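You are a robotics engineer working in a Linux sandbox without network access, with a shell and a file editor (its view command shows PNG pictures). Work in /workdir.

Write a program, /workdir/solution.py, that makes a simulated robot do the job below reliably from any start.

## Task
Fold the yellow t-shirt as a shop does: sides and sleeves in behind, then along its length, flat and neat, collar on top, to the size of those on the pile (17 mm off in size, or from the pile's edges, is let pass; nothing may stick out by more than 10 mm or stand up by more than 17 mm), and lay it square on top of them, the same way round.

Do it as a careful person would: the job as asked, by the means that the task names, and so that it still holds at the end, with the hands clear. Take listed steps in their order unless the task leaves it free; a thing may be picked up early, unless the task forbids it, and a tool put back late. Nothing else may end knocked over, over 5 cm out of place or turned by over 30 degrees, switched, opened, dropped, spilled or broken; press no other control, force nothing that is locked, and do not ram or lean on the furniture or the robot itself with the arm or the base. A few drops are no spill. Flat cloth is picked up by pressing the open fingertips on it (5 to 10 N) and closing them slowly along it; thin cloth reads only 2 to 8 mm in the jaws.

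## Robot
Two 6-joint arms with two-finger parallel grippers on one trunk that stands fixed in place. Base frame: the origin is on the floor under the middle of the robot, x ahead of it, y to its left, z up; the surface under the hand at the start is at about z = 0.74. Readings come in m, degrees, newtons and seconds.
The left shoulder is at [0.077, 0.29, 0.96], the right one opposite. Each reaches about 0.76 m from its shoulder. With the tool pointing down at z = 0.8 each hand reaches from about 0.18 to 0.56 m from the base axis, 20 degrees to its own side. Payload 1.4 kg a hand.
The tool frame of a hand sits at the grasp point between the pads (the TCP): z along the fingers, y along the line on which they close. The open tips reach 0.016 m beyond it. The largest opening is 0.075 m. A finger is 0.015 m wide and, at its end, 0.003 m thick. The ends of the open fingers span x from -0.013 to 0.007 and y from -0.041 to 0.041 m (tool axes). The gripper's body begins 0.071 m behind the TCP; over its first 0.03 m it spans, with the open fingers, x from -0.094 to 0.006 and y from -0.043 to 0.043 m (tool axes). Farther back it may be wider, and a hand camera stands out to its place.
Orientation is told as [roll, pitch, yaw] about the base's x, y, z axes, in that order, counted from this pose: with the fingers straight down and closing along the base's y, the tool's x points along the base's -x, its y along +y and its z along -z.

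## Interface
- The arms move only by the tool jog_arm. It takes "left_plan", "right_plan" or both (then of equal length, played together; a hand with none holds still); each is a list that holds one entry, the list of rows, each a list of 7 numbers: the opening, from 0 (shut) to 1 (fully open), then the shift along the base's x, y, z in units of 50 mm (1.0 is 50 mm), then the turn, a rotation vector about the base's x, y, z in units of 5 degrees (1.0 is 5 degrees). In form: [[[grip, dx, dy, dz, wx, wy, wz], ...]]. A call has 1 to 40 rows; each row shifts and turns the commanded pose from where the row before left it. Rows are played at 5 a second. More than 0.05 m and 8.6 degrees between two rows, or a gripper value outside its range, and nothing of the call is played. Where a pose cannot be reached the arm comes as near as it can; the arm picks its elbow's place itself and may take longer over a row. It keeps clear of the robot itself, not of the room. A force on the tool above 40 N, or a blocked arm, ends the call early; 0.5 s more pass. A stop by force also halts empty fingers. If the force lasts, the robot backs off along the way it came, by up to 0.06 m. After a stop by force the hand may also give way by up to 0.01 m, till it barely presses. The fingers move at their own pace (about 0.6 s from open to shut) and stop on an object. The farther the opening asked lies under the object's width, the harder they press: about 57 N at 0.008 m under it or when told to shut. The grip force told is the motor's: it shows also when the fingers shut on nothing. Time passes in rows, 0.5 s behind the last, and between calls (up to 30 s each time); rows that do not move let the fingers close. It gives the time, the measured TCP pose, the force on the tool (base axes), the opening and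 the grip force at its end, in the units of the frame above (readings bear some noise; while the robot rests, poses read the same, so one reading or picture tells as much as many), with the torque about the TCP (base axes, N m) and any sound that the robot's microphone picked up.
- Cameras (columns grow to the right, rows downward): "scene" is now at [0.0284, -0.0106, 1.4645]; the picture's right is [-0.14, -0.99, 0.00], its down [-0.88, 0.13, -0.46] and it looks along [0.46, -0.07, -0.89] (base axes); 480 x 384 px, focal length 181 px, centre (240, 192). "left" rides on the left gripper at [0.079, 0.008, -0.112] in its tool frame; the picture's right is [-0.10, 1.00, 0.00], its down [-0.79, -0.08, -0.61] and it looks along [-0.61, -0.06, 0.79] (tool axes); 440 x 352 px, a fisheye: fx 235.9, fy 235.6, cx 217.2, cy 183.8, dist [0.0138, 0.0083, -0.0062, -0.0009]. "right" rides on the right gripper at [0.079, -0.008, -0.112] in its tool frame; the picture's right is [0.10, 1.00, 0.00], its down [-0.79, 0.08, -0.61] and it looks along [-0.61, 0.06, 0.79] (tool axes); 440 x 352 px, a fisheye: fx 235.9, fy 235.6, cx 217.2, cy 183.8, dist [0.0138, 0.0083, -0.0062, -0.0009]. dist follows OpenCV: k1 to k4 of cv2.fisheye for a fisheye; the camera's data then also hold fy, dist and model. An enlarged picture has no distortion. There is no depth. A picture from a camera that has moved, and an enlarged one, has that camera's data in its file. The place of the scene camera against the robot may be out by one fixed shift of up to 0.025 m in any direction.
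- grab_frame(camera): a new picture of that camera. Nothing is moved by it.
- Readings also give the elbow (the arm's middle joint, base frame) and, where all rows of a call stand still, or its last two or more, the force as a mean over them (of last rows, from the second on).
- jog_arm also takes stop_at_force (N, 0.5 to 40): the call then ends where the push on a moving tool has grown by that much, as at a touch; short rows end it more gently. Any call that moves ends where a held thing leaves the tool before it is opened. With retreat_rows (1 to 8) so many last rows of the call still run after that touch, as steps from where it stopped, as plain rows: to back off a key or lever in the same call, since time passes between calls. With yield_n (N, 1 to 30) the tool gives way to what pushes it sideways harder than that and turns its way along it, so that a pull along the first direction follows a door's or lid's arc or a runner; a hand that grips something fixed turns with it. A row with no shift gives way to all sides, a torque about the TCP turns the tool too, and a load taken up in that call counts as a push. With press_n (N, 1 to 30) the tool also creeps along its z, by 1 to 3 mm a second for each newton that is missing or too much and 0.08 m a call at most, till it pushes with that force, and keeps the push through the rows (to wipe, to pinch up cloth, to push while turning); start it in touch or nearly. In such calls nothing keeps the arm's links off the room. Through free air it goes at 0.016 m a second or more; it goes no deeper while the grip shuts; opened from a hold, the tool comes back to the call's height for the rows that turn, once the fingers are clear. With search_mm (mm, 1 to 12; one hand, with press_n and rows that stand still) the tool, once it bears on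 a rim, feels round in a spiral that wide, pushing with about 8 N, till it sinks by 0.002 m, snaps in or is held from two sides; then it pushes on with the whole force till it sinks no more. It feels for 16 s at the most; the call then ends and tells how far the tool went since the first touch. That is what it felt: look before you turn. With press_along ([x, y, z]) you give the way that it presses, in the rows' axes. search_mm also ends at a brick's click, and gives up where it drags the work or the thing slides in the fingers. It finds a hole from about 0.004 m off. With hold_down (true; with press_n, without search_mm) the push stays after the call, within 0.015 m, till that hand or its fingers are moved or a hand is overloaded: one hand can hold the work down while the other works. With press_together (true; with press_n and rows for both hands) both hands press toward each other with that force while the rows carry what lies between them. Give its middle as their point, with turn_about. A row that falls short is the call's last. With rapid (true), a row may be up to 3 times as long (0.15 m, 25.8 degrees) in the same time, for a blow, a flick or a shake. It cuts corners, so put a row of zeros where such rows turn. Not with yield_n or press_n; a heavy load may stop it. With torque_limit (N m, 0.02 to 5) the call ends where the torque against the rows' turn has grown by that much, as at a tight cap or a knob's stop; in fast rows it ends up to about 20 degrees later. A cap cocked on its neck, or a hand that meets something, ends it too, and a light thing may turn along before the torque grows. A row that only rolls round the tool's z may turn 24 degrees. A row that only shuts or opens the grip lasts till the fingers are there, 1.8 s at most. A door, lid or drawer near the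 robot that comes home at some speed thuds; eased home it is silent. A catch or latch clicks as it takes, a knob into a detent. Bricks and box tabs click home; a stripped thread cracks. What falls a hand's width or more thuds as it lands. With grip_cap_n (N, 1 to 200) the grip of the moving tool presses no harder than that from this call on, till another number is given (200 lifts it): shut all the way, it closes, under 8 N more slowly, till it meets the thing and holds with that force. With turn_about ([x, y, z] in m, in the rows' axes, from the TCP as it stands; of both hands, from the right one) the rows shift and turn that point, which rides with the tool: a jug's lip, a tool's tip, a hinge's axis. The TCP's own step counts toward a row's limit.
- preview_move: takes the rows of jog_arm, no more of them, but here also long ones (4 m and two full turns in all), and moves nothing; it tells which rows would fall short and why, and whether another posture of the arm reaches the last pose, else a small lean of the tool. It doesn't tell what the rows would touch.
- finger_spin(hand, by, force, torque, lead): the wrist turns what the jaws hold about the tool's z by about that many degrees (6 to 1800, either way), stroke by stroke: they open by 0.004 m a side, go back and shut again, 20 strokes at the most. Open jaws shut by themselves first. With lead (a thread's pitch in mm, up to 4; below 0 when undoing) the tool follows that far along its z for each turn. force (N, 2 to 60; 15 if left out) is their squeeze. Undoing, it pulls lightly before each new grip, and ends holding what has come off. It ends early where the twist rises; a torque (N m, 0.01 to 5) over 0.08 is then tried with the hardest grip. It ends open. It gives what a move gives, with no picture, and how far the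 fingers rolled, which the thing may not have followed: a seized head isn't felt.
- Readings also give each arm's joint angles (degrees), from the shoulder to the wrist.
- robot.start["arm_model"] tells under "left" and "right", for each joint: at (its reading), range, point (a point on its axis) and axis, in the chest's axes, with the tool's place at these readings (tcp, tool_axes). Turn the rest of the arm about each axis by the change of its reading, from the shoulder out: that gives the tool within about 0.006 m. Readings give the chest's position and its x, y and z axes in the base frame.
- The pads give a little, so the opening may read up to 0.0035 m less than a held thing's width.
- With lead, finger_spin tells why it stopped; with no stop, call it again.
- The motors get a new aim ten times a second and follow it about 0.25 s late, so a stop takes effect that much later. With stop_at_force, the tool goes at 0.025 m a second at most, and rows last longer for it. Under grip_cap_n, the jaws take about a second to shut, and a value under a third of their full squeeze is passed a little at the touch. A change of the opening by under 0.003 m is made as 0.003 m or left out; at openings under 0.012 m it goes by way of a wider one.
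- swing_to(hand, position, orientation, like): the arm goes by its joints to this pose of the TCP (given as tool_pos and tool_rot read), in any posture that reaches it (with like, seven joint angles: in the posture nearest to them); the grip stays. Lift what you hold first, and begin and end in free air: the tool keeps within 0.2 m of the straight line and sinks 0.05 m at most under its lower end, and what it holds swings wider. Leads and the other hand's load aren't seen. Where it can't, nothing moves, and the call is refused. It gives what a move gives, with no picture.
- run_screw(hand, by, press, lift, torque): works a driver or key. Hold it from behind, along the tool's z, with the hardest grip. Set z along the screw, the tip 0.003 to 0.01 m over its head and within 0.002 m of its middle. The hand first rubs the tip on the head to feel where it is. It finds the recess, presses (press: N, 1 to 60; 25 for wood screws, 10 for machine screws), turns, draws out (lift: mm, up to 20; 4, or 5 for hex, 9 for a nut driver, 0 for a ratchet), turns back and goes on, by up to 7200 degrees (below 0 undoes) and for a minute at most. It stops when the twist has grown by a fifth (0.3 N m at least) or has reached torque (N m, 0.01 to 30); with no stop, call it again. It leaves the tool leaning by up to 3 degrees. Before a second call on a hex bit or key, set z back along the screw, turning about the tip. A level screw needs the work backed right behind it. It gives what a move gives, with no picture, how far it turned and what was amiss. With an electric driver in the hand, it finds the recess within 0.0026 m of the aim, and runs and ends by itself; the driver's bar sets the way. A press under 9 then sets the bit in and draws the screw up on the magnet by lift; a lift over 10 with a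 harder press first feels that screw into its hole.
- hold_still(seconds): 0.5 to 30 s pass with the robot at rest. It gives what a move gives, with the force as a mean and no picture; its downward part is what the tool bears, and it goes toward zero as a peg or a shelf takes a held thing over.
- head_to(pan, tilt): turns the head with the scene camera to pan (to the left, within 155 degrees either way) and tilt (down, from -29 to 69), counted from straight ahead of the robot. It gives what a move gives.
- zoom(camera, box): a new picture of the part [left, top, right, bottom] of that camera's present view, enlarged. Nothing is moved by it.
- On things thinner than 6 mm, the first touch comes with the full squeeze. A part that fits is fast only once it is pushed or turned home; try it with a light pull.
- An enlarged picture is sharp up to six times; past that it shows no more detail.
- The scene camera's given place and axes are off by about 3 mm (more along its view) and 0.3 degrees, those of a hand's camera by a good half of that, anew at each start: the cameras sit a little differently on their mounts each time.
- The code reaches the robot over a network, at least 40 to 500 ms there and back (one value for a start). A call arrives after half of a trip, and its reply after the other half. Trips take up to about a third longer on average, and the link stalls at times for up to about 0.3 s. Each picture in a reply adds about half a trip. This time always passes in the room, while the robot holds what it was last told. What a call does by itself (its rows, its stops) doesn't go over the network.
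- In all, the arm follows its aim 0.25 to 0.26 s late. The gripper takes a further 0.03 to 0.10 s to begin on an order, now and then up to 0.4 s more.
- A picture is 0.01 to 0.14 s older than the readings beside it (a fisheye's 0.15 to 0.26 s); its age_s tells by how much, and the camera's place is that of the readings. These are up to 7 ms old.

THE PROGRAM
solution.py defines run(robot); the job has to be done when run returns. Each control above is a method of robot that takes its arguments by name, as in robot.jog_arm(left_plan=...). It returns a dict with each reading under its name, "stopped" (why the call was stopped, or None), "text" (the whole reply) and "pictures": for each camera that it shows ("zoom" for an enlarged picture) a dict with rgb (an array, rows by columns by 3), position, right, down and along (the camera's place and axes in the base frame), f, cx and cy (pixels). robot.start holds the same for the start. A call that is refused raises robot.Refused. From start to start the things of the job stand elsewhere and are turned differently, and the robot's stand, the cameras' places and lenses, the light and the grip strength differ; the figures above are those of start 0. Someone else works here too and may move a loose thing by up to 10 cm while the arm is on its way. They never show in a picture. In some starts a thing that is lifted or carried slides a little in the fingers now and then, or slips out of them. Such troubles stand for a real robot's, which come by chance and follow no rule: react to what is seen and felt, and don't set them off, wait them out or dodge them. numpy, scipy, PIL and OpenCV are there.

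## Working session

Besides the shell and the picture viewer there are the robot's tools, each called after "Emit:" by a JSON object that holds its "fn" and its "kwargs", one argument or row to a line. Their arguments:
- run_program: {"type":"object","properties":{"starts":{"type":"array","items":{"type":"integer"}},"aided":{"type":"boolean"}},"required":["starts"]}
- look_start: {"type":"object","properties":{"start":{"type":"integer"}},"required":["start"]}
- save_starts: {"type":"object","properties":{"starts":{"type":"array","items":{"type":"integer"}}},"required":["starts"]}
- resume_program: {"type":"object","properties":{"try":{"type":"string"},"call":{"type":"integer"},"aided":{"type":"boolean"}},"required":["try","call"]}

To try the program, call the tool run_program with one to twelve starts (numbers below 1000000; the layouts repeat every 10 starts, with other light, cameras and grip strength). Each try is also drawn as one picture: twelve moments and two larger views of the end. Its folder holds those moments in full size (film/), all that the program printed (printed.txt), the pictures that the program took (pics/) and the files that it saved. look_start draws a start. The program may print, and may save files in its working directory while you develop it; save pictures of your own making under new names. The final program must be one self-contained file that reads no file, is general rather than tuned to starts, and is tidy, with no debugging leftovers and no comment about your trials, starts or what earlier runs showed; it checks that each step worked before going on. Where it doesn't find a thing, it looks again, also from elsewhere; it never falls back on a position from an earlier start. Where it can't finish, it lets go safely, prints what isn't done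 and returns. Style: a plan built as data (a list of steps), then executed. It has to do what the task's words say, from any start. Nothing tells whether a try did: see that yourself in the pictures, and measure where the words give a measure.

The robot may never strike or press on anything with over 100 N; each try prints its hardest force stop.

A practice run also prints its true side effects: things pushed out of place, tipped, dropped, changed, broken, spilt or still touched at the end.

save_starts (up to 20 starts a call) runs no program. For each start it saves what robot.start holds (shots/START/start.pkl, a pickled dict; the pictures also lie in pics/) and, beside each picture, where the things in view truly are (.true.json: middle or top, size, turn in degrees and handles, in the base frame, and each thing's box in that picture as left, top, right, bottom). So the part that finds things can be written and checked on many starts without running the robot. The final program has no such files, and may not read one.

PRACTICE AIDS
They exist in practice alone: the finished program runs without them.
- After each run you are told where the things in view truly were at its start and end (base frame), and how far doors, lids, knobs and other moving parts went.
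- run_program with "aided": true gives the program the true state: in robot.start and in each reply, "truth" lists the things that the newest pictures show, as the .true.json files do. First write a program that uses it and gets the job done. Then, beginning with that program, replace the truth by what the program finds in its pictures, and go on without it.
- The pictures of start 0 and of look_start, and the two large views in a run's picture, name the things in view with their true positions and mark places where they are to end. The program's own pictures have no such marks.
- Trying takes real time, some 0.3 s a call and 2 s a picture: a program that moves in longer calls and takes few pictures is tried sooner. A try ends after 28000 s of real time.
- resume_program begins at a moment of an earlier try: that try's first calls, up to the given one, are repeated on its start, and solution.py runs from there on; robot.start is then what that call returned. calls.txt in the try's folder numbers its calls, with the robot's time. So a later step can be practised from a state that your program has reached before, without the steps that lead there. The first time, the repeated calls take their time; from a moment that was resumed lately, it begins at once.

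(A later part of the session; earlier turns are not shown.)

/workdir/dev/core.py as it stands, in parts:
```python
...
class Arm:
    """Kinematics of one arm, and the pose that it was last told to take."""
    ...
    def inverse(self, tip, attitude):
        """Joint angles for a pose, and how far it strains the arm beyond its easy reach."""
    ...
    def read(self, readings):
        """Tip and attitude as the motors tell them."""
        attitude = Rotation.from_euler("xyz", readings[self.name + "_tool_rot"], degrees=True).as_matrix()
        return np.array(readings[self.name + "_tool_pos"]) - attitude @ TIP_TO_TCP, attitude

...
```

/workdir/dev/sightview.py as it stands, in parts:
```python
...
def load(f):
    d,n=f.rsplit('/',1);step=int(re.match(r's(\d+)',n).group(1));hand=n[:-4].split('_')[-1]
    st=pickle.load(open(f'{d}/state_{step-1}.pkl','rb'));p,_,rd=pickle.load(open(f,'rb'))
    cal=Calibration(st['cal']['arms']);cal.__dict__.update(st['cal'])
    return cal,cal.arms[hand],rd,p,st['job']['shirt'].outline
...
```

```bash
cd /workdir; for n in 1061 1062; do echo == $n; cut -c1-230 runs/035_start$n/log.txt | head -60; done
```

```text
== 1061
## 0 find the shirt and the pile
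    6 shirt m=[505.6  47.6] h=-16.4 ax=-16.4  W=333 L=452 res=0.7 out=3.0 in=-2.3 top 0.749
    8 pile m=[ 422.1 -371.3] h=13.8 ax=14.0 left=[74.7 85.9] right=[88.3 96.5] end=[228.5 227.8] W=178 L=224 res=1.5 out=3.3 in=-8.4 top 0.749
== state 0 saved at call 8
## 1 turn the shirt across the table
    9 hover      t=12 w=18 l p=[608 132 777] o=[-55   0   0] err=[0.6 0.4 0.5] F=[-9.9  3.4  1. ] op=0.0 gf=41
    9 hover      t=12 w=18 r p=[347 -10 777] o=[-30   0   0] err=[-2.9 -0.1 -1.3] F=[0.  0.7 1.8] op=0.0 gf=38
   10 sight l True [1.  2.4] innov [-11.5   0.6   5.9   1.2  -0.9   1.1] sd [2.1 0.9 3.1 0.7 0.9 0.7]
   11 sight r True [1.  2.7] innov [  1.9 -15.6  -1.5  -2.3  -0.1  -1.4] sd [0.9 1.4 2.2 1.  1.1 0.5]
   12 slide      t=20 w=112 l p=[360 144 803] o=[35  0  0] err=[ 0.  -3.6  0.9] F=[ 1.7 -2.7 -3.3] op=0.0 gf=41
   12 slide      t=20 w=112 r p=[570 -66 803] o=[60  0  0] err=[11.4 -0.4  5.1] F=[-1.4 -1.5  1.1] op=0.0 gf=38
      ['right hand out of reach, approached as far as the arm can: row 9 (row 9: joint 4 at its end (1 is at the shoulder); short by 0.009 m and 2.0 degrees)']
PRINT While trying to turn the shirt across the table: a move ended early (out of reach).
   14 clear_hand t=24 w=118 l p=[329 223 891] o=[27 -2 -2] err=[-1.3  2.1  0. ] F=[-5.2  0.2 -1.3] op=18.0 gf=0
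   14 clear_hand t=24 w=118 r p=[ 566 -136  914] o=[49 20 -8] err=[-47.7 -17.2 -26.7] F=[15.7  6.8  1.8] op=18.0 gf=0
   17 shirt m=[474.1  72.4] h=94.5 ax=94.5  W=333 L=452 res=6.4 out=24.7 in=-27.8 top 0.756
   19 pile m=[ 422.2 -371.4] h=13.9 ax=14.0 left=[75.4 86. ] right=[87.9 96.2] end=[228.2 228.5] W=178 L=224 res=1.5 out=3.3 in=-8.4 top 0.756
== state 1 saved at call 19
## 2 smooth the shirt
   20 hover      t=35 w=136 l p=[574 200 777] o=[-60   0   0] err=[3.9 0.6 5.5] F=[-6.3  1.4  1.5] op=0.0 gf=41
   20 hover      t=35 w=136 r p=[595 -60 777] o=[60  0  0] err=[-48.5 -18.3 -13.9] F=[-7.8 -4.3  0.8] op=0.0 gf=41
   21 sight l True [1.  0.4] innov [-0.5  0.1  0.5 -0.1 -0.  -0.7] sd [1.7 1.  2.8 0.9 0.9 0.5]
   22 sight r True [1.  2.9] innov [-3.6  0.8 -6.  -0.3  1.3 -0.2] sd [2.4 0.5 2.4 0.8 0.9 0.5]
   23 smooth     t=37 w=147 l p=[572 225 803] o=[-60   0   0] err=[  5.3 -23.7 -30.2] F=[-11.4   1.2   1.6] op=0.0 gf=40
   23 smooth     t=37 w=147 r p=[597 -84 803] o=[60  0  0] err=[-49.5   7.9 -47.4] F=[-20.9 -10.5   2. ] op=0.0 gf=41
      ["right hand out of reach, approached as far as the arm can: row 1 (row 1: the arm can't take that pose from this posture; short by 0.02 m and 0.0 degrees)"]
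PRINT While trying to smooth the shirt: a move ended early (out of reach).
   24 clear_hand t=39 w=172 l p=[582 201 775] o=[-61   9   7] err=[-1.3 -1.   0. ] F=[-5.4  0.2  0.5] op=18.0 gf=0
   24 clear_hand t=39 w=172 r p=[551 -77 758] o=[60 12 -8] err=[-14.   -4.6 -13.2] F=[17.2 10.3 -3.3] op=18.0 gf=0
   27 shirt m=[472.7  66.5] h=92.7 ax=92.7  W=333 L=452 res=5.2 out=16.2 in=-18.9 top 0.749
   29 pile m=[ 422.1 -371.3] h=14.1 ax=14.1 left=[77.2 86.3] right=[85.9 96. ] end=[229.1 227.8] W=178 L=224 res=1.5 out=3.1 in=-8.4 top 0.749
   30 hover      t=51 w=191 l p=[577 190 777] o=[-60   0   0] err=[ 1.  -0.2  2.1] F=[-1.   1.3  1.7] op=0.0 gf=41
   30 hover      t=51 w=191 r p=[589 -69 777] o=[60  0  0] err=[-2.  -0.5  8.8] F=[-0.2 -1.   0.1] op=0.0 gf=40
   31 sight l True [1.  0.1] innov [-0.2 -0.2 -0.1  0.   0.  -0.3] sd [1.7 0.9 2.6 0.9 0.8 0.5]
   32 sight r True [1.  0.4] innov [-0.9  1.4 -0.9 -0.2  0.2  0.2] sd [2.5 0.9 2.6 0.8 0.9 0.7]
   33 smooth     t=55 w=231 l p=[576 215 803] o=[-60   0   0] err=[-0.8 -2.  -2. ] F=[ 1.4 -0.4 -3.1] op=0.0 gf=41
   33 smooth     t=55 w=231 r p=[590 -94 803] o=[60  0  0] err=[-6.7  2.1 -3.6] F=[17.9  8.7 -0.5] op=0.0 gf=41
   36 shirt m=[472.3  66.1] h=92.8 ax=92.8  W=333 L=452 res=4.3 out=9.6 in=-13.3 top 0.749
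   37 hover      t=65 w=246 l p=[357 180 777] o=[-60   0   0] err=[-4.  -2.3 -2. ] F=[-0.3  0.7  1.7] op=0.0 gf=41
   37 hover      t=65 w=246 r p=[369 -80 777] o=[60  0  0] err=[-7.1  1.5 -3.1] F=[0.3 0.4 1.8] op=0.0 gf=41
   38 sight l True [1.  1.5] innov [-1.3  1.7  0.6  0.4 -0.6 -0.7] sd [1.4 0.9 1.3 0.8 0.6 0.4]
   39 sight r True [1.  2.1] innov [ 4.1 -1.5 -0.3  0.  -0.1  0. ] sd [0.9 0.8 2.4 0.8 0.8 0.4]
   40 smooth     t=69 w=285 l p=[355 205 803] o=[-60   0   0] err=[ 1.  -4.4  0.3] F=[-2.  -0.8 -3.9] op=0.0 gf=41
   40 smooth     t=69 w=285 r p=[ 370 -105  803] o=[60  0  0] err=[-2.7  1.3 -1.8] F=[-1.  -0.9 -2.9] op=0.0 gf=41
   43 shirt m=[473.8  74.5] h=91.2 ax=91.2  W=333 L=452 res=5.2 out=13.6 in=-16.6 top 0.749
   44 hover      t=79 w=299 l p=[581 196 777] o=[-60   0   0] err=[6.  0.3 0.7] F=[ 4.9 -2.  -0.3] op=0.0 gf=41
   44 hover      t=79 w=299 r p=[587 -64 777] o=[60  0  0] err=[ 4.2  0.5 -1.7] F=[-0.8 -2.1  1. ] op=0.0 gf=41
   45 sight l True [1.  0.1] innov [-0.4 -0.3 -0.5  0.1  0.  -0.1] sd [1.7 0.9 2.2 0.8 0.7 0.5]
   46 sight r True [1. 1.] innov [-1.6  0.7 -2.1 -0.2  0.3  0.1] sd [2.3 0.7 2.3 0.7 0.8 0.7]
   47 smooth     t=83 w=328 l p=[581 221 803] o=[-60   0   0] err=[-3.5 -3.  -1.6] F=[-3.5  0.4 -3.9] op=0.0 gf=40
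   47 smooth     t=83 w=328 r p=[587 -89 803] o=[60  0  0] err=[-4.1 -0.1 -3.1] F=[-11.5  -4.6  -3.5] op=0.0 gf=41
   50 shirt m=[473.9  78.6] h=92.1 ax=92.1  W=333 L=452 res=4.7 out=10.0 in=-14.6 top 0.75
   51 hover      t=93 w=342 l p=[360 194 777] o=[-60   0   0] err=[-5.8 -2.2 -1.7] F=[-0.2  0.6  1.6] op=0.0 gf=41
   51 hover      t=93 w=342 r p=[369 -66 777] o=[60  0  0] err=[-4.2  0.7 -2. ] F=[0.7 0.3 2.5] op=0.0 gf=40
   52 sight l True [1. 1.] innov [-0.9  1.   0.4  0.3 -0.5 -0.4] sd [1.3 0.9 1.2 0.7 0.6 0.4]
   53 sight r True [1.  1.6] innov [ 2.9 -2.  -0.2  0.  -0.  -0.2] sd [0.9 0.7 2.1 0.7 0.8 0.4]
   54 smooth     t=97 w=377 l p=[359 219 803] o=[-60   0   0] err=[ 0.  -6.6 -0.6] F=[-0.1 -0.9 -3.2] op=0.0 gf=41
   54 smooth     t=97 w=377 r p=[370 -91 803] o=[60  0  0] err=[-2.3  1.1 -2.3] F=[-0.8 -0.3 -2.2] op=0.0 gf=41
   57 shirt m=[475.4  86.6] h=90.3 ax=90.3  W=333 L=452 res=5.3 out=12.5 in=-16.6 top 0.749
   58 hover      t=107 w=390 l p=[585 206 777] o=[-60   0   0] err=[ 1.  -0.4  1.2] F=[-9.9  2.2  0.3] op=0.0 gf=40
== 1062
## 0 find the shirt and the pile
    6 shirt m=[508.   70.5] h=-20.2 ax=-20.2  W=333 L=452 res=0.7 out=2.8 in=-2.9 top 0.749
    8 pile m=[ 492.9 -433. ] h=20.7 ax=21.2 left=[72.5 83.6] right=[94.  97.5] end=[228.7 229.6] W=178 L=223 res=1.6 out=4.1 in=-9.1 top 0.749
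== state 0 saved at call 8
## 1 turn the shirt across the table
    9 hover      t=13 w=19 l p=[615 148 777] o=[-55   0   0] err=[ 3.7 -0.2  4.2] F=[-3.5  1.6  2.2] op=0.0 gf=39
    9 hover      t=13 w=19 r p=[346  24 777] o=[-30   0   0] err=[-0.1 -1.  -0.5] F=[1.5 0.2 2.1] op=0.0 gf=39
   10 sight l True [1.  7.1] innov [-15.1   6.1  12.   -0.4  -2.8   1.9] sd [2.2 1.  3.2 0.7 0.9 0.8]
   11 sight r True [1.  2.1] innov [12.8 -4.8 -1.4 -0.2 -1.7  0.5] sd [0.9 1.3 2.  0.9 1.  0.4]
   12 slide      t=18 w=68 l p=[360 144 803] o=[35  0  0] err=[ 74.   80.6 -54. ] F=[8.4 0.4 4.1] op=0.0 gf=38
   12 slide      t=18 w=68 r p=[570 -66 803] o=[60  0  0] err=[-97.9   5.1 -61.4] F=[-4.4 -0.9  4.2] op=0.0 gf=40
      ["right hand out of reach, approached as far as the arm can: row 16 (row 16: the arm can't take that pose from this posture; short by 0.015 m and 3.0 degrees)"]
PRINT While trying to turn the shirt across the table: a move ended early (out of reach).
   13 clear_hand t=20 w=97 l p=[438 225 751] o=[-6  1 -2] err=[-6.5 -2.8 -1.4] F=[-6.2  1.2  5.5] op=17.8 gf=0
   13 clear_hand t=20 w=97 r p=[476 -61 744] o=[18 -1  2] err=[-1.8  1.2 -0.9] F=[7.4 6.4 2.2] op=17.8 gf=0
   16 shirt m=[472.8  99.6] h=50.2 ax=50.2  W=333 L=452 res=6.0 out=11.0 in=-14.9 top 0.75
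   18 pile m=[ 492.8 -433. ] h=20.8 ax=21.2 left=[71.8 82.5] right=[94.6 98.5] end=[228.6 229.3] W=178 L=223 res=1.6 out=4.1 in=-9.1 top 0.75
   19 hover      t=31 w=131 l p=[436 227 777] o=[-25   0   0] err=[-15.   -2.5 -10.8] F=[ 4.2 -0.1  0.7] op=0.0 gf=44
   19 hover      t=31 w=131 r p=[463 -69 777] o=[0 0 0] err=[ -2.  -11.5 -16.3] F=[-2.  -1.   0.4] op=0.0 gf=44
   20 sight l True [1.  2.7] innov [ 0.2  2.7 -3.3 -0.2 -1.3 -0.9] sd [0.7 0.9 1.8 0.9 0.6 0.5]
   21 sight r True [1.  4.2] innov [ 5.2  5.2 -0.2  0.1 -0.4 -0.1] sd [1.5 1.8 2.7 1.  1.  0.6]
   22 slide      t=36 w=192 l p=[340 147 803] o=[35  0  0] err=[-1.8 -3.9 -0.8] F=[ 3.1 -1.1 -3. ] op=0.0 gf=44
   22 slide      t=36 w=192 r p=[550 -63 803] o=[60  0  0] err=[-0.2  1.9  2.6] F=[-1.3 -1.6 -1.7] op=0.0 gf=44
   25 shirt m=[455.8  80.9] h=92.6 ax=92.6  W=333 L=452 res=8.9 out=31.1 in=-33.9 top 0.762
== state 1 saved at call 25
## 2 smooth the shirt
   26 hover      t=47 w=208 l p=[560 205 777] o=[-60   0   0] err=[ 1.4 -0.4 -2.9] F=[ 3.  -0.6  1.1] op=0.0 gf=44
   26 hover      t=47 w=208 r p=[572 -55 777] o=[60  0  0] err=[3.9 2.7 3. ] F=[3.7 1.3 1.4] op=0.0 gf=44
   27 sight l True [1.  2.6] innov [-5.1  0.   0.9 -0.2  0.2 -0.4] sd [1.1 0.8 2.1 0.9 0.8 0.4]
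   28 sight r True [0.9 3.1] innov [ 0.8  4.4 -3.9 -0.3  0.5  0.2] sd [2.1 0.8 2.3 0.9 0.9 0.7]
   29 smooth     t=52 w=253 l p=[559 230 803] o=[-60   0   0] err=[-4.9 -3.  -5.5] F=[ 9.3 -2.1 -2. ] op=0.0 gf=44
   29 smooth     t=52 w=253 r p=[573 -80 803] o=[60  0  0] err=[-5.   4.1 -3.9] F=[-10.1  -4.9  -2.9] op=0.0 gf=44
   32 shirt m=[458.7  75.7] h=91.5 ax=91.5  W=333 L=452 res=4.3 out=9.5 in=-12.7 top 0.749
   33 hover      t=62 w=267 l p=[346 192 777] o=[-60   0   0] err=[-4.7 -4.3 -1.8] F=[ 0.6 -0.6  2.4] op=0.0 gf=44
   33 hover      t=62 w=267 r p=[352 -68 777] o=[60  0  0] err=[-4.4  4.1 -1.4] F=[1.1 0.1 2.1] op=0.0 gf=44
   34 sight l True [1.  1.6] innov [ 0.5 -1.9 -1.1  0.  -0.9 -0.4] sd [1.3 1.  1.2 0.8 0.6 0.4]
   35 sight r True [1.  1.2] innov [ 2.4 -1.6  0.9  0.3  0.1 -0.1] sd [0.9 0.9 2.3 0.8 0.8 0.4]
   36 smooth     t=66 w=307 l p=[345 217 803] o=[-60   0   0] err=[ 1.2 -2.  -0.8] F=[-1.5 -0.3 -3.8] op=0.0 gf=44
   36 smooth     t=66 w=307 r p=[353 -93 803] o=[60  0  0] err=[-1.8  3.2 -0.1] F=[-1.3  0.4 -3. ] op=0.0 gf=44
   39 shirt m=[463.4  84.2] h=90.0 ax=90.0  W=333 L=452 res=5.6 out=13.7 in=-17.0 top 0.75
   40 hover      t=76 w=320 l p=[573 203 777] o=[-60   0   0] err=[12.5 -1.5  9.6] F=[ 2.7 -0.5  1.7] op=0.0 gf=43
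   40 hover      t=76 w=320 r p=[573 -57 777] o=[60  0  0] err=[ 5.7 -0.3  6.6] F=[-3.6 -2.4  1.1] op=0.0 gf=44
   41 sight l False [ 0.8 52.8]
PRINT While trying to smooth the shirt: the left hand does not find the shirt where it was seen.
   42 clear_hand t=78 w=329 l p=[577 203 779] o=[-60   0   0] err=[1.2 0.7 1.2] F=[-18.7   5.    0.8] op=18.0 gf=0
   42 clear_hand t=78 w=329 r p=[577 -57 779] o=[60  0  0] err=[4.9 0.1 2.6] F=[-0.2 -0.3  0.8] op=18.0 gf=0
   45 shirt m=[463.4  84.6] h=90.0 ax=90.0  W=333 L=452 res=5.7 out=11.2 in=-16.2 top 0.749
   47 pile m=[ 492.9 -433. ] h=20.6 ax=21.3 left=[71.  83.3] right=[95.1 97.8] end=[227.6 230.3] W=178 L=223 res=1.6 out=4.2 in=-8.5 top 0.749
   48 hover      t=90 w=352 l p=[573 204 777] o=[-60   0   0] err=[-4.8  0.6 -5.6] F=[-1.5  0.6  1.2] op=0.0 gf=44
   48 hover      t=90 w=352 r p=[573 -56 777] o=[60  0  0] err=[5.1 2.2 5.2] F=[-6.5 -3.1  0.7] op=0.0 gf=44
   49 sight l True [1.  0.1] innov [-0.3 -0.8  0.1 -0.  -0.   0.1] sd [1.6 0.8 2.  0.8 0.7 0.4]
   50 sight r True [1.  1.7] innov [-0.4  3.8 -0.4  0.2  0.1  0.1] sd [2.1 0.9 2.2 0.8 0.8 0.7]
   51 smooth     t=96 w=386 l p=[573 229 803] o=[-60   0   0] err=[-6.1 -0.4 -5.4] F=[-10.3   2.5  -2.4] op=0.0 gf=44
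   51 smooth     t=96 w=386 r p=[573 -81 803] o=[60  0  0] err=[ 0.1  2.6 -3.6] F=[-6.5 -2.6 -2.4] op=0.0 gf=44
   54 shirt m=[463.5  82. ] h=89.8 ax=89.8  W=333 L=452 res=5.9 out=12.1 in=-16.5 top 0.751
   55 hover      t=106 w=400 l p=[574 201 777] o=[-60   0   0] err=[-1.8  0.4 -2. ] F=[-0.9  0.7  1.3] op=0.0 gf=44
   55 hover      t=106 w=400 r p=[573 -59 777] o=[60  0  0] err=[0.4 0.7 0.2] F=[-4.2 -2.1  0.6] op=0.0 gf=44
   56 sight l True [1.  0.1] innov [-0.3  0.2 -0.4  0.1  0.1  0. ] sd [1.7 0.9 2.1 0.8 0.7 0.4]
   57 sight r True [1.  0.9] innov [-0.3  2.5 -0.3  0.2  0.1 -0. ] sd [2.1 0.7 2.3 0.8 0.8 0.6]
   58 smooth     t=111 w=437 l p=[574 226 803] o=[-60   0   0] err=[ -8.6  -1.5 -10.5] F=[-0.4  0.1 -1.7] op=0.0 gf=44
```

```bash
cd /workdir; python dev/fitview.py c=5 s=1.15 w=.27 h=.3 m=0 'runs/035_*/state_11.pkl'; for d in runs/035_*; do echo ${d: -4}; grep -h "TRUTH\|drift" $d/log.txt | sed 's/hemspread.*neck-hem//' | cut -c1-240; grep -h TRUE $d/log.txt | sed 's/h=.*//' | awk '{printf "%s | ", $0}'; echo; done
```

```text
(692, 1555, 3)
1060
TRUTH 5  lateral=-2 along=-426 sides=[181. 425. 165. 421.] top=0.77 
TRUTH 7  lateral=16 along=11 sides=[190. 173. 187. 183.] top=0.779 
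TRUTH 8  lateral=17 along=10 sides=[190. 172. 187. 184.] top=0.777 
  100 drift 0.0
  102 drift -14.7
TRUTH 11  lateral=12 along=2 sides=[197. 168. 187. 192.] top=0.828 green=[384. -65.] h=10 blue=[20, 10] yellow=[-5, -2] box=[[-98, 82], [-99, -86], [87, -98], [99, 94]] hem=[[96, 24], [97, -14]] neck=[99, -7] top=0.828
TRUTH 12  lateral=12 along=2 sides=[199. 169. 188. 193.] top=0.828 green=[ 480. -418.] h=18 blue=[19, 6] yellow=[-5, -3] box=[[-101, 82], [-100, -86], [88, -98], [98, 94]] hem=[[95, 25], [98, -14]] neck=[99, -7] top=0.828
   92 TRUE green=[393. -64.]  |    94 TRUE green=[393. -64.]  |   100 TRUE green=[384. -65.]  |   102 TRUE green=[384. -65.]  |   106 TRUE green=[384. -65.]  |   110 TRUE green=[384. -65.]  | 
1061

1062

1063
TRUTH 5  lateral=-107 along=-408 sides=[425. 155. 420. 182.] top=0.77 
TRUTH 7  lateral=17 along=8 sides=[200. 167. 193. 184.] top=0.777 
TRUTH 8  lateral=16 along=8 sides=[195. 166. 189. 184.] top=0.776 
  113 drift 0.0
  115 drift -6.6
TRUTH 11  lateral=11 along=1 sides=[201. 163. 187. 188.] top=0.823 green=[400. -68.] h=11 blue=[14, 9] yellow=[-13, 1] box=[[-113, 82], [-105, -80], [81, -97], [87, 91]] hem=[[79, 13], [90, -6]] neck=[92, -6] top=0.823
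TRUTH 12  lateral=11 along=2 sides=[162. 187. 189. 201.] top=0.823 green=[ 451. -353.] h=-11 blue=[11, 0] yellow=[-14, 2] box=[[-106, -81], [81, -97], [86, 91], [-115, 82]] hem=[[79, 13], [90, -6]] neck=[92, -5] top=0.823
  105 TRUE green=[402. -68.]  |   107 TRUE green=[402. -68.]  |   113 TRUE green=[401. -68.]  |   115 TRUE green=[400. -68.]  |   119 TRUE green=[400. -68.]  |   123 TRUE green=[400. -68.]  | 
1064
TRUTH 5  lateral=-27 along=-425 sides=[174. 428. 167. 422.] top=0.767 
TRUTH 7  lateral=16 along=14 sides=[172. 195. 174. 195.] top=0.78 
TRUTH 8  lateral=15 along=14 sides=[194. 171. 197. 174.] top=0.779 
   92 drift 0.0
   95 drift 9.1
TRUTH 11  lateral=11 along=7 sides=[198. 166. 198. 184.] top=0.821 green=[402. -64.] h=12 blue=[13, 9] yellow=[-9, -1] box=[[-106, 83], [-109, -83], [89, -91], [91, 93]] hem=[[88, 25], [93, -13]] neck=[99, -4] top=0.821
TRUTH 12  lateral=11 along=6 sides=[165. 198. 183. 197.] top=0.821 green=[ 469. -391.] h=-6 blue=[10, -2] yellow=[-9, -1] box=[[-108, -84], [90, -89], [90, 94], [-107, 81]] hem=[[88, 26], [94, -11]] neck=[99, -3] top=0.821
   84 TRUE green=[402. -64.]  |    86 TRUE green=[402. -64.]  |    92 TRUE green=[402. -64.]  |    95 TRUE green=[402. -64.]  |   100 TRUE green=[402. -64.]  |   104 TRUE green=[402. -64.]  | 
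1065
TRUTH 5  lateral=1 along=-423 sides=[182. 424. 163. 422.] top=0.767 
TRUTH 7  lateral=5 along=21 sides=[204. 178. 200. 167.] top=0.777 
TRUTH 8  lateral=5 along=21 sides=[200. 178. 197. 166.] top=0.776 
   99 drift 0.0
  101 drift -3.6
TRUTH 11  lateral=16 along=16 sides=[191. 174. 191. 193.] top=0.826 green=[395. -62.] h=13 blue=[13, 10] yellow=[-13, 1] box=[[-114, 83], [-107, -91], [84, -94], [76, 98]] hem=[[75, 28], [81, -5]] neck=[96, -2] top=0.826
TRUTH 12  lateral=16 along=16 sides=[190. 174. 191. 193.] top=0.826 green=[ 442. -378.] h=1 blue=[10, 4] yellow=[-12, 0] box=[[-114, 82], [-107, -92], [84, -94], [76, 99]] hem=[[75, 28], [82, -5]] neck=[97, -2] top=0.826
   91 TRUE green=[395. -62.]  |    93 TRUE green=[395. -62.]  |    99 TRUE green=[395. -62.]  |   101 TRUE green=[395. -62.]  |   105 TRUE green=[395. -62.]  |   109 TRUE green=[395. -62.]  | 
1066
TRUTH 5  lateral=-16 along=-423 sides=[423. 163. 418. 186.] top=0.775 
TRUTH 7  lateral=-6 along=17 sides=[188. 184. 204. 192.] top=0.776 
TRUTH 8  lateral=-5 along=15 sides=[187. 183. 202. 192.] top=0.771 
  100 drift 0.0
  103 drift -3.2
TRUTH 11  lateral=-1 along=4 sides=[186. 168. 204. 194.] top=0.82 green=[373. -61.] h=13 blue=[16, 9] yellow=[-5, -2] box=[[-100, 86], [-107, -82], [97, -97], [86, 96]] hem=[[97, 12], [97, -28]] neck=[101, -7] top=0.82
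TRUTH 12  lateral=-2 along=4 sides=[185. 168. 205. 195.] top=0.82 green=[ 510. -368.] h=3 blue=[13, 3] yellow=[-5, -2] box=[[-102, 84], [-108, -83], [97, -97], [83, 98]] hem=[[97, 13], [97, -27]] neck=[101, -5] top=0.82
   91 TRUE green=[377. -60.]  |    93 TRUE green=[377. -60.]  |   100 TRUE green=[374. -61.]  |   103 TRUE green=[374. -61.]  |   108 TRUE green=[373. -61.]  |   112 TRUE green=[373. -61.]  | 
1067
TRUTH 5  lateral=117 along=-406 sides=[174. 418. 159. 426.] top=0.773 
TRUTH 7  lateral=-4 along=23 sides=[195. 179. 200. 178.] top=0.779 
TRUTH 8  lateral=-3 along=20 sides=[193. 179. 196. 179.] top=0.775 
  110 drift 0.0
  112 drift -4.4
TRUTH 11  lateral=-4 along=16 sides=[198. 171. 200. 187.] top=0.824 green=[381. -62.] h=11 blue=[16, 7] yellow=[-5, 0] box=[[-107, 81], [-100, -90], [100, -90], [91, 97]] hem=[[89, 22], [82, -13]] neck=[102, 6] top=0.824
TRUTH 12  lateral=-3 along=16 sides=[172. 199. 186. 199.] top=0.824 green=[ 483. -428.] h=-18 blue=[10, 3] yellow=[-5, -1] box=[[-98, -92], [100, -88], [90, 98], [-108, 80]] hem=[[89, 24], [82, -12]] neck=[102, 6] top=0.824
  102 TRUE green=[382. -62.]  |   104 TRUE green=[382. -62.]  |   110 TRUE green=[381. -62.]  |   112 TRUE green=[381. -62.]  |   116 TRUE green=[381. -62.]  |   120 TRUE green=[381. -62.]  | 
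1068
TRUTH 5  lateral=80 along=-416 sides=[172. 420. 167. 432.] top=0.778 
TRUTH 7  lateral=-3 along=22 sides=[173. 200. 178. 191.] top=0.784 
TRUTH 8  lateral=-0 along=22 sides=[190. 173. 196. 180.] top=0.779 
  118 drift 0.0
  120 drift -11.0
TRUTH 11  lateral=9 along=21 sides=[205. 157. 193. 187.] top=0.823 green=[384. -68.] h=9 blue=[17, 10] yellow=[-9, -4] box=[[-112, 62], [-103, -95], [90, -99], [92, 88]] hem=[[78, 30], [78, -5]] neck=[99, 4] top=0.823
TRUTH 12  lateral=9 along=21 sides=[205. 159. 191. 186.] top=0.823 green=[ 422. -425.] h=-2 blue=[14, 2] yellow=[-9, -4] box=[[-112, 61], [-101, -98], [90, -98], [91, 88]] hem=[[77, 32], [78, -4]] neck=[99, 5] top=0.823
   91 TRUE green=[388. -67.]  |    93 TRUE green=[388. -67.]  |   106 TRUE green=[388. -67.]  |   108 TRUE green=[388. -67.]  |   110 TRUE green=[388. -67.]  |   112 TRUE green=[388. -67.]  |   118 TRUE green=[384. -68.]  |   120 TRUE green=[384. -68.]  |   124 TRUE green=[384. -68.]  |   128 TRUE green=[384. -68.]  | 
1069
TRUTH 5  lateral=121 along=-403 sides=[187. 424. 164. 416.] top=0.77 
TRUTH 7  lateral=2 along=7 sides=[204. 185. 200. 171.] top=0.776 
TRUTH 8  lateral=2 along=7 sides=[200. 185. 198. 171.] top=0.774 
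   92 drift 0.0
   94 drift -0.2
TRUTH 11  lateral=4 along=-7 sides=[211. 184. 208. 173.] top=0.822 green=[394. -62.] h=8 blue=[14, 8] yellow=[-9, 1] box=[[-102, 93], [-107, -91], [102, -89], [109, 84]] hem=[[102, 16], [93, -19]] neck=[90, -4] top=0.822
TRUTH 12  lateral=4 along=-7 sides=[210. 184. 208. 172.] top=0.822 green=[ 520. -448.] h=27 blue=[9, 1] yellow=[-8, 1] box=[[-102, 92], [-106, -92], [102, -88], [108, 84]] hem=[[102, 17], [93, -19]] neck=[90, -3] top=0.822
   84 TRUE green=[395. -62.]  |    86 TRUE green=[395. -62.]  |    92 TRUE green=[394. -62.]  |    94 TRUE green=[394. -62.]  |    98 TRUE green=[394. -62.]  |   102 TRUE green=[394. -62.]  | 
1073
TRUTH 5  lateral=-66 along=-419 sides=[180. 425. 161. 421.] top=0.767 
TRUTH 7  lateral=21 along=3 sides=[196. 166. 192. 187.] top=0.782 
TRUTH 8  lateral=20 along=4 sides=[192. 165. 192. 186.] top=0.777 
   92 drift 0.0
   94 drift -4.5
TRUTH 11  lateral=22 along=-2 sides=[205. 164. 188. 198.] top=0.826 green=[399. -66.] h=11 blue=[12, 10] yellow=[-16, 2] box=[[-118, 80], [-109, -84], [79, -98], [86, 100]] hem=[[84, 32], [90, -1]] neck=[89, -7] top=0.826
TRUTH 12  lateral=22 along=-2 sides=[163. 190. 199. 204.] top=0.826 green=[ 460. -353.] h=-9 blue=[10, -1] yellow=[-17, 2] box=[[-110, -82], [78, -99], [86, 100], [-117, 81]] hem=[[83, 30], [91, -3]] neck=[89, -8] top=0.826
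   84 TRUE green=[399. -66.]  |    86 TRUE green=[399. -66.]  |    92 TRUE green=[399. -66.]  |    94 TRUE green=[399. -66.]  |    98 TRUE green=[399. -66.]  |   102 TRUE green=[399. -66.]  | 
1076
TRUTH 5  lateral=-3 along=-425 sides=[183. 424. 173. 422.] top=0.77 
TRUTH 7  lateral=1 along=18 sides=[195. 178. 203. 187.] top=0.777 
TRUTH 8  lateral=1 along=17 sides=[188. 174. 200. 188.] top=0.774 
   92 drift 0.0
   94 drift -13.4
TRUTH 11  lateral=3 along=12 sides=[187. 173. 201. 191.] top=0.824 green=[375. -62.] h=11 blue=[13, 9] yellow=[-8, -3] box=[[-105, 87], [-106, -86], [94, -92], [81, 99]] hem=[[88, 16], [89, -21]] neck=[100, -5] top=0.824
TRUTH 12  lateral=3 along=12 sides=[187. 174. 200. 191.] top=0.824 green=[ 518. -370.] h=4 blue=[12, 4] yellow=[-7, -3] box=[[-105, 88], [-107, -87], [93, -93], [82, 98]] hem=[[88, 14], [88, -22]] neck=[100, -7] top=0.824
   84 TRUE green=[375. -62.]  |    86 TRUE green=[375. -62.]  |    92 TRUE green=[375. -62.]  |    94 TRUE green=[375. -62.]  |    98 TRUE green=[375. -62.]  |   102 TRUE green=[375. -62.]  | 
```

View /workdir/dev/m.png

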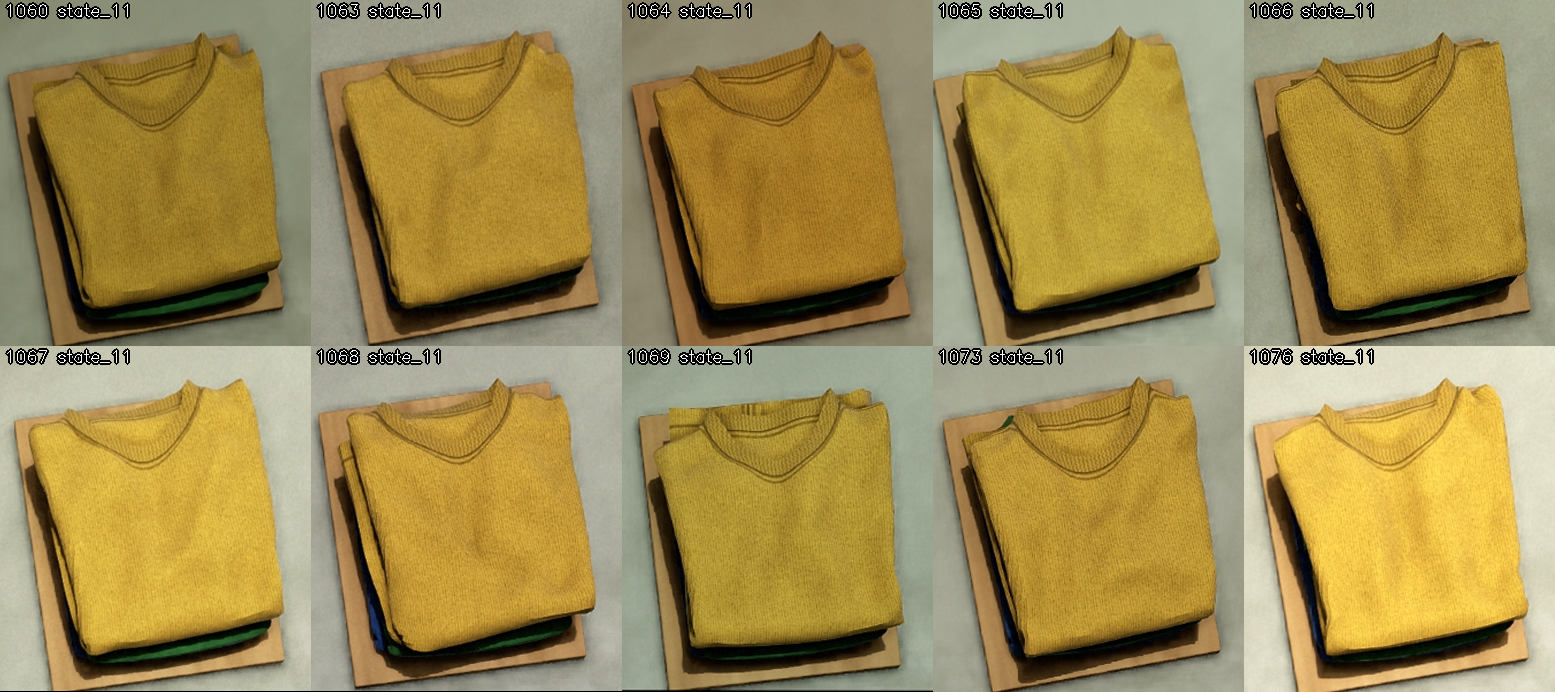

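```bash
cd /workdir; sed -n 9,16p runs/035_start1062/calls.txt | cut -c1-400; sed -n 9,16p runs/035_start1061/calls.txt | cut -c1-400; python - <<'E'
import pickle,numpy as np,sys
sys.path.insert(0,'dev')
from core import *
np.set_printoptions(precision=1,suppress=True,linewidth=200)
st=pickle.load(open('shots/4/start.pkl','rb'))
for j in st['arm_model']['right']['joints'] if 'joints' in st['arm_model']['right'] else st['arm_model']['right'].items(): print(j)
for n in 1061,1062:
    S=pickle.load(open(f'runs/035_start{n}/state_1.pkl','rb'));print(S['cal']['state'][:2]*1e3,np.degrees(S['cal']['state'][2:]))
E
```

```text
9 13.2 s jog_arm
10 13.5 s grab_frame
11 14.0 s grab_frame
12 18.3 s jog_arm
13 19.7 s jog_arm
14 24.2 s jog_arm
15 24.5 s grab_frame
16 25.0 s zoom
9 12.3 s jog_arm
10 12.6 s grab_frame
11 13.0 s grab_frame
12 20.0 s jog_arm
13 22.6 s jog_arm
14 23.9 s jog_arm
15 27.9 s jog_arm
16 28.1 s grab_frame
('at', [42.01, 12.31, 0.0, 87.85, 78.98, 89.33, 41.85])
('range', [[-148.0, 173.0], [-88.0, 118.0], [0.0, 0.0], [2.0, 175.0], [-88.0, 88.0], [2.0, 178.0], [-118.0, 118.0]])
('point', [[0.06, -0.3, -0.0409], [0.0748, -0.2866, 0.0], [0.0748, -0.2866, 0.0], [0.1167, -0.2489, 0.2579], [0.3037, -0.0804, 0.2737], [0.3339, -0.0533, 0.2003], [0.3047, -0.0791, 0.1645]])
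('axis', [[0.0, 0.0, 1.0], [-0.6692, 0.743, 0.0], [0.0, 0.0, 0.0], [-0.6692, 0.743, 0.0], [-0.6692, 0.743, 0.0], [-0.743, -0.6692, -0.0149], [0.0033, 0.0186, -0.9998]])
('slides', [False, False, False, False, False, False, False])
('tcp', [0.2611, -0.0767, 0.0333])
('tool_axes', [[-1.0, -0.0028, -0.0034], [-0.0029, 0.9998, 0.0186], [0.0033, 0.0186, -0.9998]])
[-12.5  -7.4] [ 0.2 -0.4 -0.2  0.5  1.8  0.5 -0.4  0.   0.2  1.2 -1.8 -0.9]
[-21.5   5.7] [-0.  -0.6 -0.3 -1.5  1.3  1.3 -0.3 -0.1  0.  -1.5 -1.8  0.7]
```

```bash
cd /workdir; python - <<'E'
import pickle,glob,numpy as np,sys
sys.path.insert(0,'dev')
from core import *
np.set_printoptions(precision=1,suppress=True,linewidth=200)
for f in sorted(glob.glob('runs/035_start1061/s[12]_*right.pkl'))[:5]+sorted(glob.glob('runs/035_start1062/s[12]_*right.pkl'))[:4]:
    p,t,r=pickle.load(open(f,'rb'));a=Arm('right',r)
    print(f[-24:],r['right_tool_pos'],r['right_tool_rot'],r['right_joint angles'],np.degrees(a.q),a.inverse(*a.read(r))[1])
E
grep -h "out of reach, app" runs/03[245]*/log.txt | cut -c1-220; grep -l "out of reach, app" runs/03[245]*/log.txt
```

```text
art1061/s1_011_right.pkl [0.3441, -0.0101, 0.7917] [-0.1, 0.2, -30.2] [39.7, 42.7, 0.0, 90.0, 47.5, 89.8, 69.8] [ 39.7  42.7   0.1 -42.6   0.2 -69.9] -0.062087635429548566
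art1061/s2_022_right.pkl [0.5568, -0.0601, 0.7792] [-8.5, -12.0, 61.6] [28.4, 74.3, 0.0, 31.8, 59.2, 90.6, -32.3] [ 28.4  74.4 -58.3 -30.7  -0.6  32.4] 0.003954742019206092
art1061/s2_032_right.pkl [0.5989, -0.055, 0.8089] [-15.6, -21.1, 65.2] [26.9, 68.9, 0.0, 38.1, 46.9, 89.8, -35.3] [ 26.8  68.9 -51.9 -43.    0.2  35.4] -0.0013276139173707957
art1061/s2_039_right.pkl [0.3781, -0.0626, 0.7923] [1.5, -2.9, 61.8] [38.2, 44.1, 0.0, 86.7, 47.1, 87.4, -23.6] [ 38.2  44.1  -3.3 -42.9   2.5  23.6] -0.06266290941573827
art1061/s2_046_right.pkl [0.598, -0.0476, 0.7974] [-14.7, -20.9, 64.9] [27.4, 72.2, 0.0, 33.9, 48.5, 89.6, -34.6] [ 27.4  72.2 -56.2 -41.4   0.5  34.7] 0.002349952684979284
art1062/s1_011_right.pkl [0.3458, 0.0226, 0.7925] [-0.4, -0.1, -30.0] [43.0, 47.4, 0.0, 81.3, 51.7, 90.2, 73.0] [ 42.9  47.4  -8.9 -38.2  -0.2 -72.9] -0.05442193942512261
art1062/s1_021_right.pkl [0.4733, -0.0779, 0.7782] [-0.8, 3.0, -0.3] [25.7, 71.6, 0.0, 38.4, 73.1, 89.4, 25.9] [ 25.7  71.5 -51.3 -17.1   0.6 -26. ] -0.001883282372590056
art1062/s2_028_right.pkl [0.5792, -0.0573, 0.7917] [-12.0, -16.4, 62.0] [27.7, 72.7, 0.0, 33.0, 54.0, 91.0, -32.7] [ 27.7  72.8 -57.2 -35.8  -0.9  32.7] 0.0031623359456857125
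art1062/s2_035_right.pkl [0.3588, -0.0712, 0.7947] [2.2, 1.7, 59.6] [39.1, 44.0, 0.0, 87.1, 51.2, 88.5, -20.5] [ 39.1  44.   -2.8 -38.9   1.5  20.5] -0.055599726295802544
      ["right hand out of reach, approached as far as the arm can: row 2 (row 2: the arm would meet the robot's body; short by 0.006 m and 0.0 degrees)"]
      ["right hand out of reach, approached as far as the arm can: row 1 (row 1: the arm would meet the robot's body; short by 0.002 m and 3.0 degrees)"]
      ["right hand out of reach, approached as far as the arm can: row 8 (row 8: the arm would meet the robot's body; short by 0.004 m and 1.0 degrees)"]
      ["right hand out of reach, approached as far as the arm can: row 1 (row 1: the arm would meet the robot's body; short by 0.004 m and 4.0 degrees)"]
      ['right hand out of reach, approached as far as the arm can: row 9 (row 9: joint 4 at its end (1 is at the shoulder); short by 0.009 m and 2.0 degrees)']
      ["right hand out of reach, approached as far as the arm can: row 1 (row 1: the arm can't take that pose from this posture; short by 0.02 m and 0.0 degrees)"]
      ["right hand out of reach, approached as far as the arm can: row 16 (row 16: the arm can't take that pose from this posture; short by 0.015 m and 3.0 degrees)"]
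runs/032_start1033/log.txt
runs/034_start1048/log.txt
runs/035_start1061/log.txt
runs/035_start1062/log.txt
```

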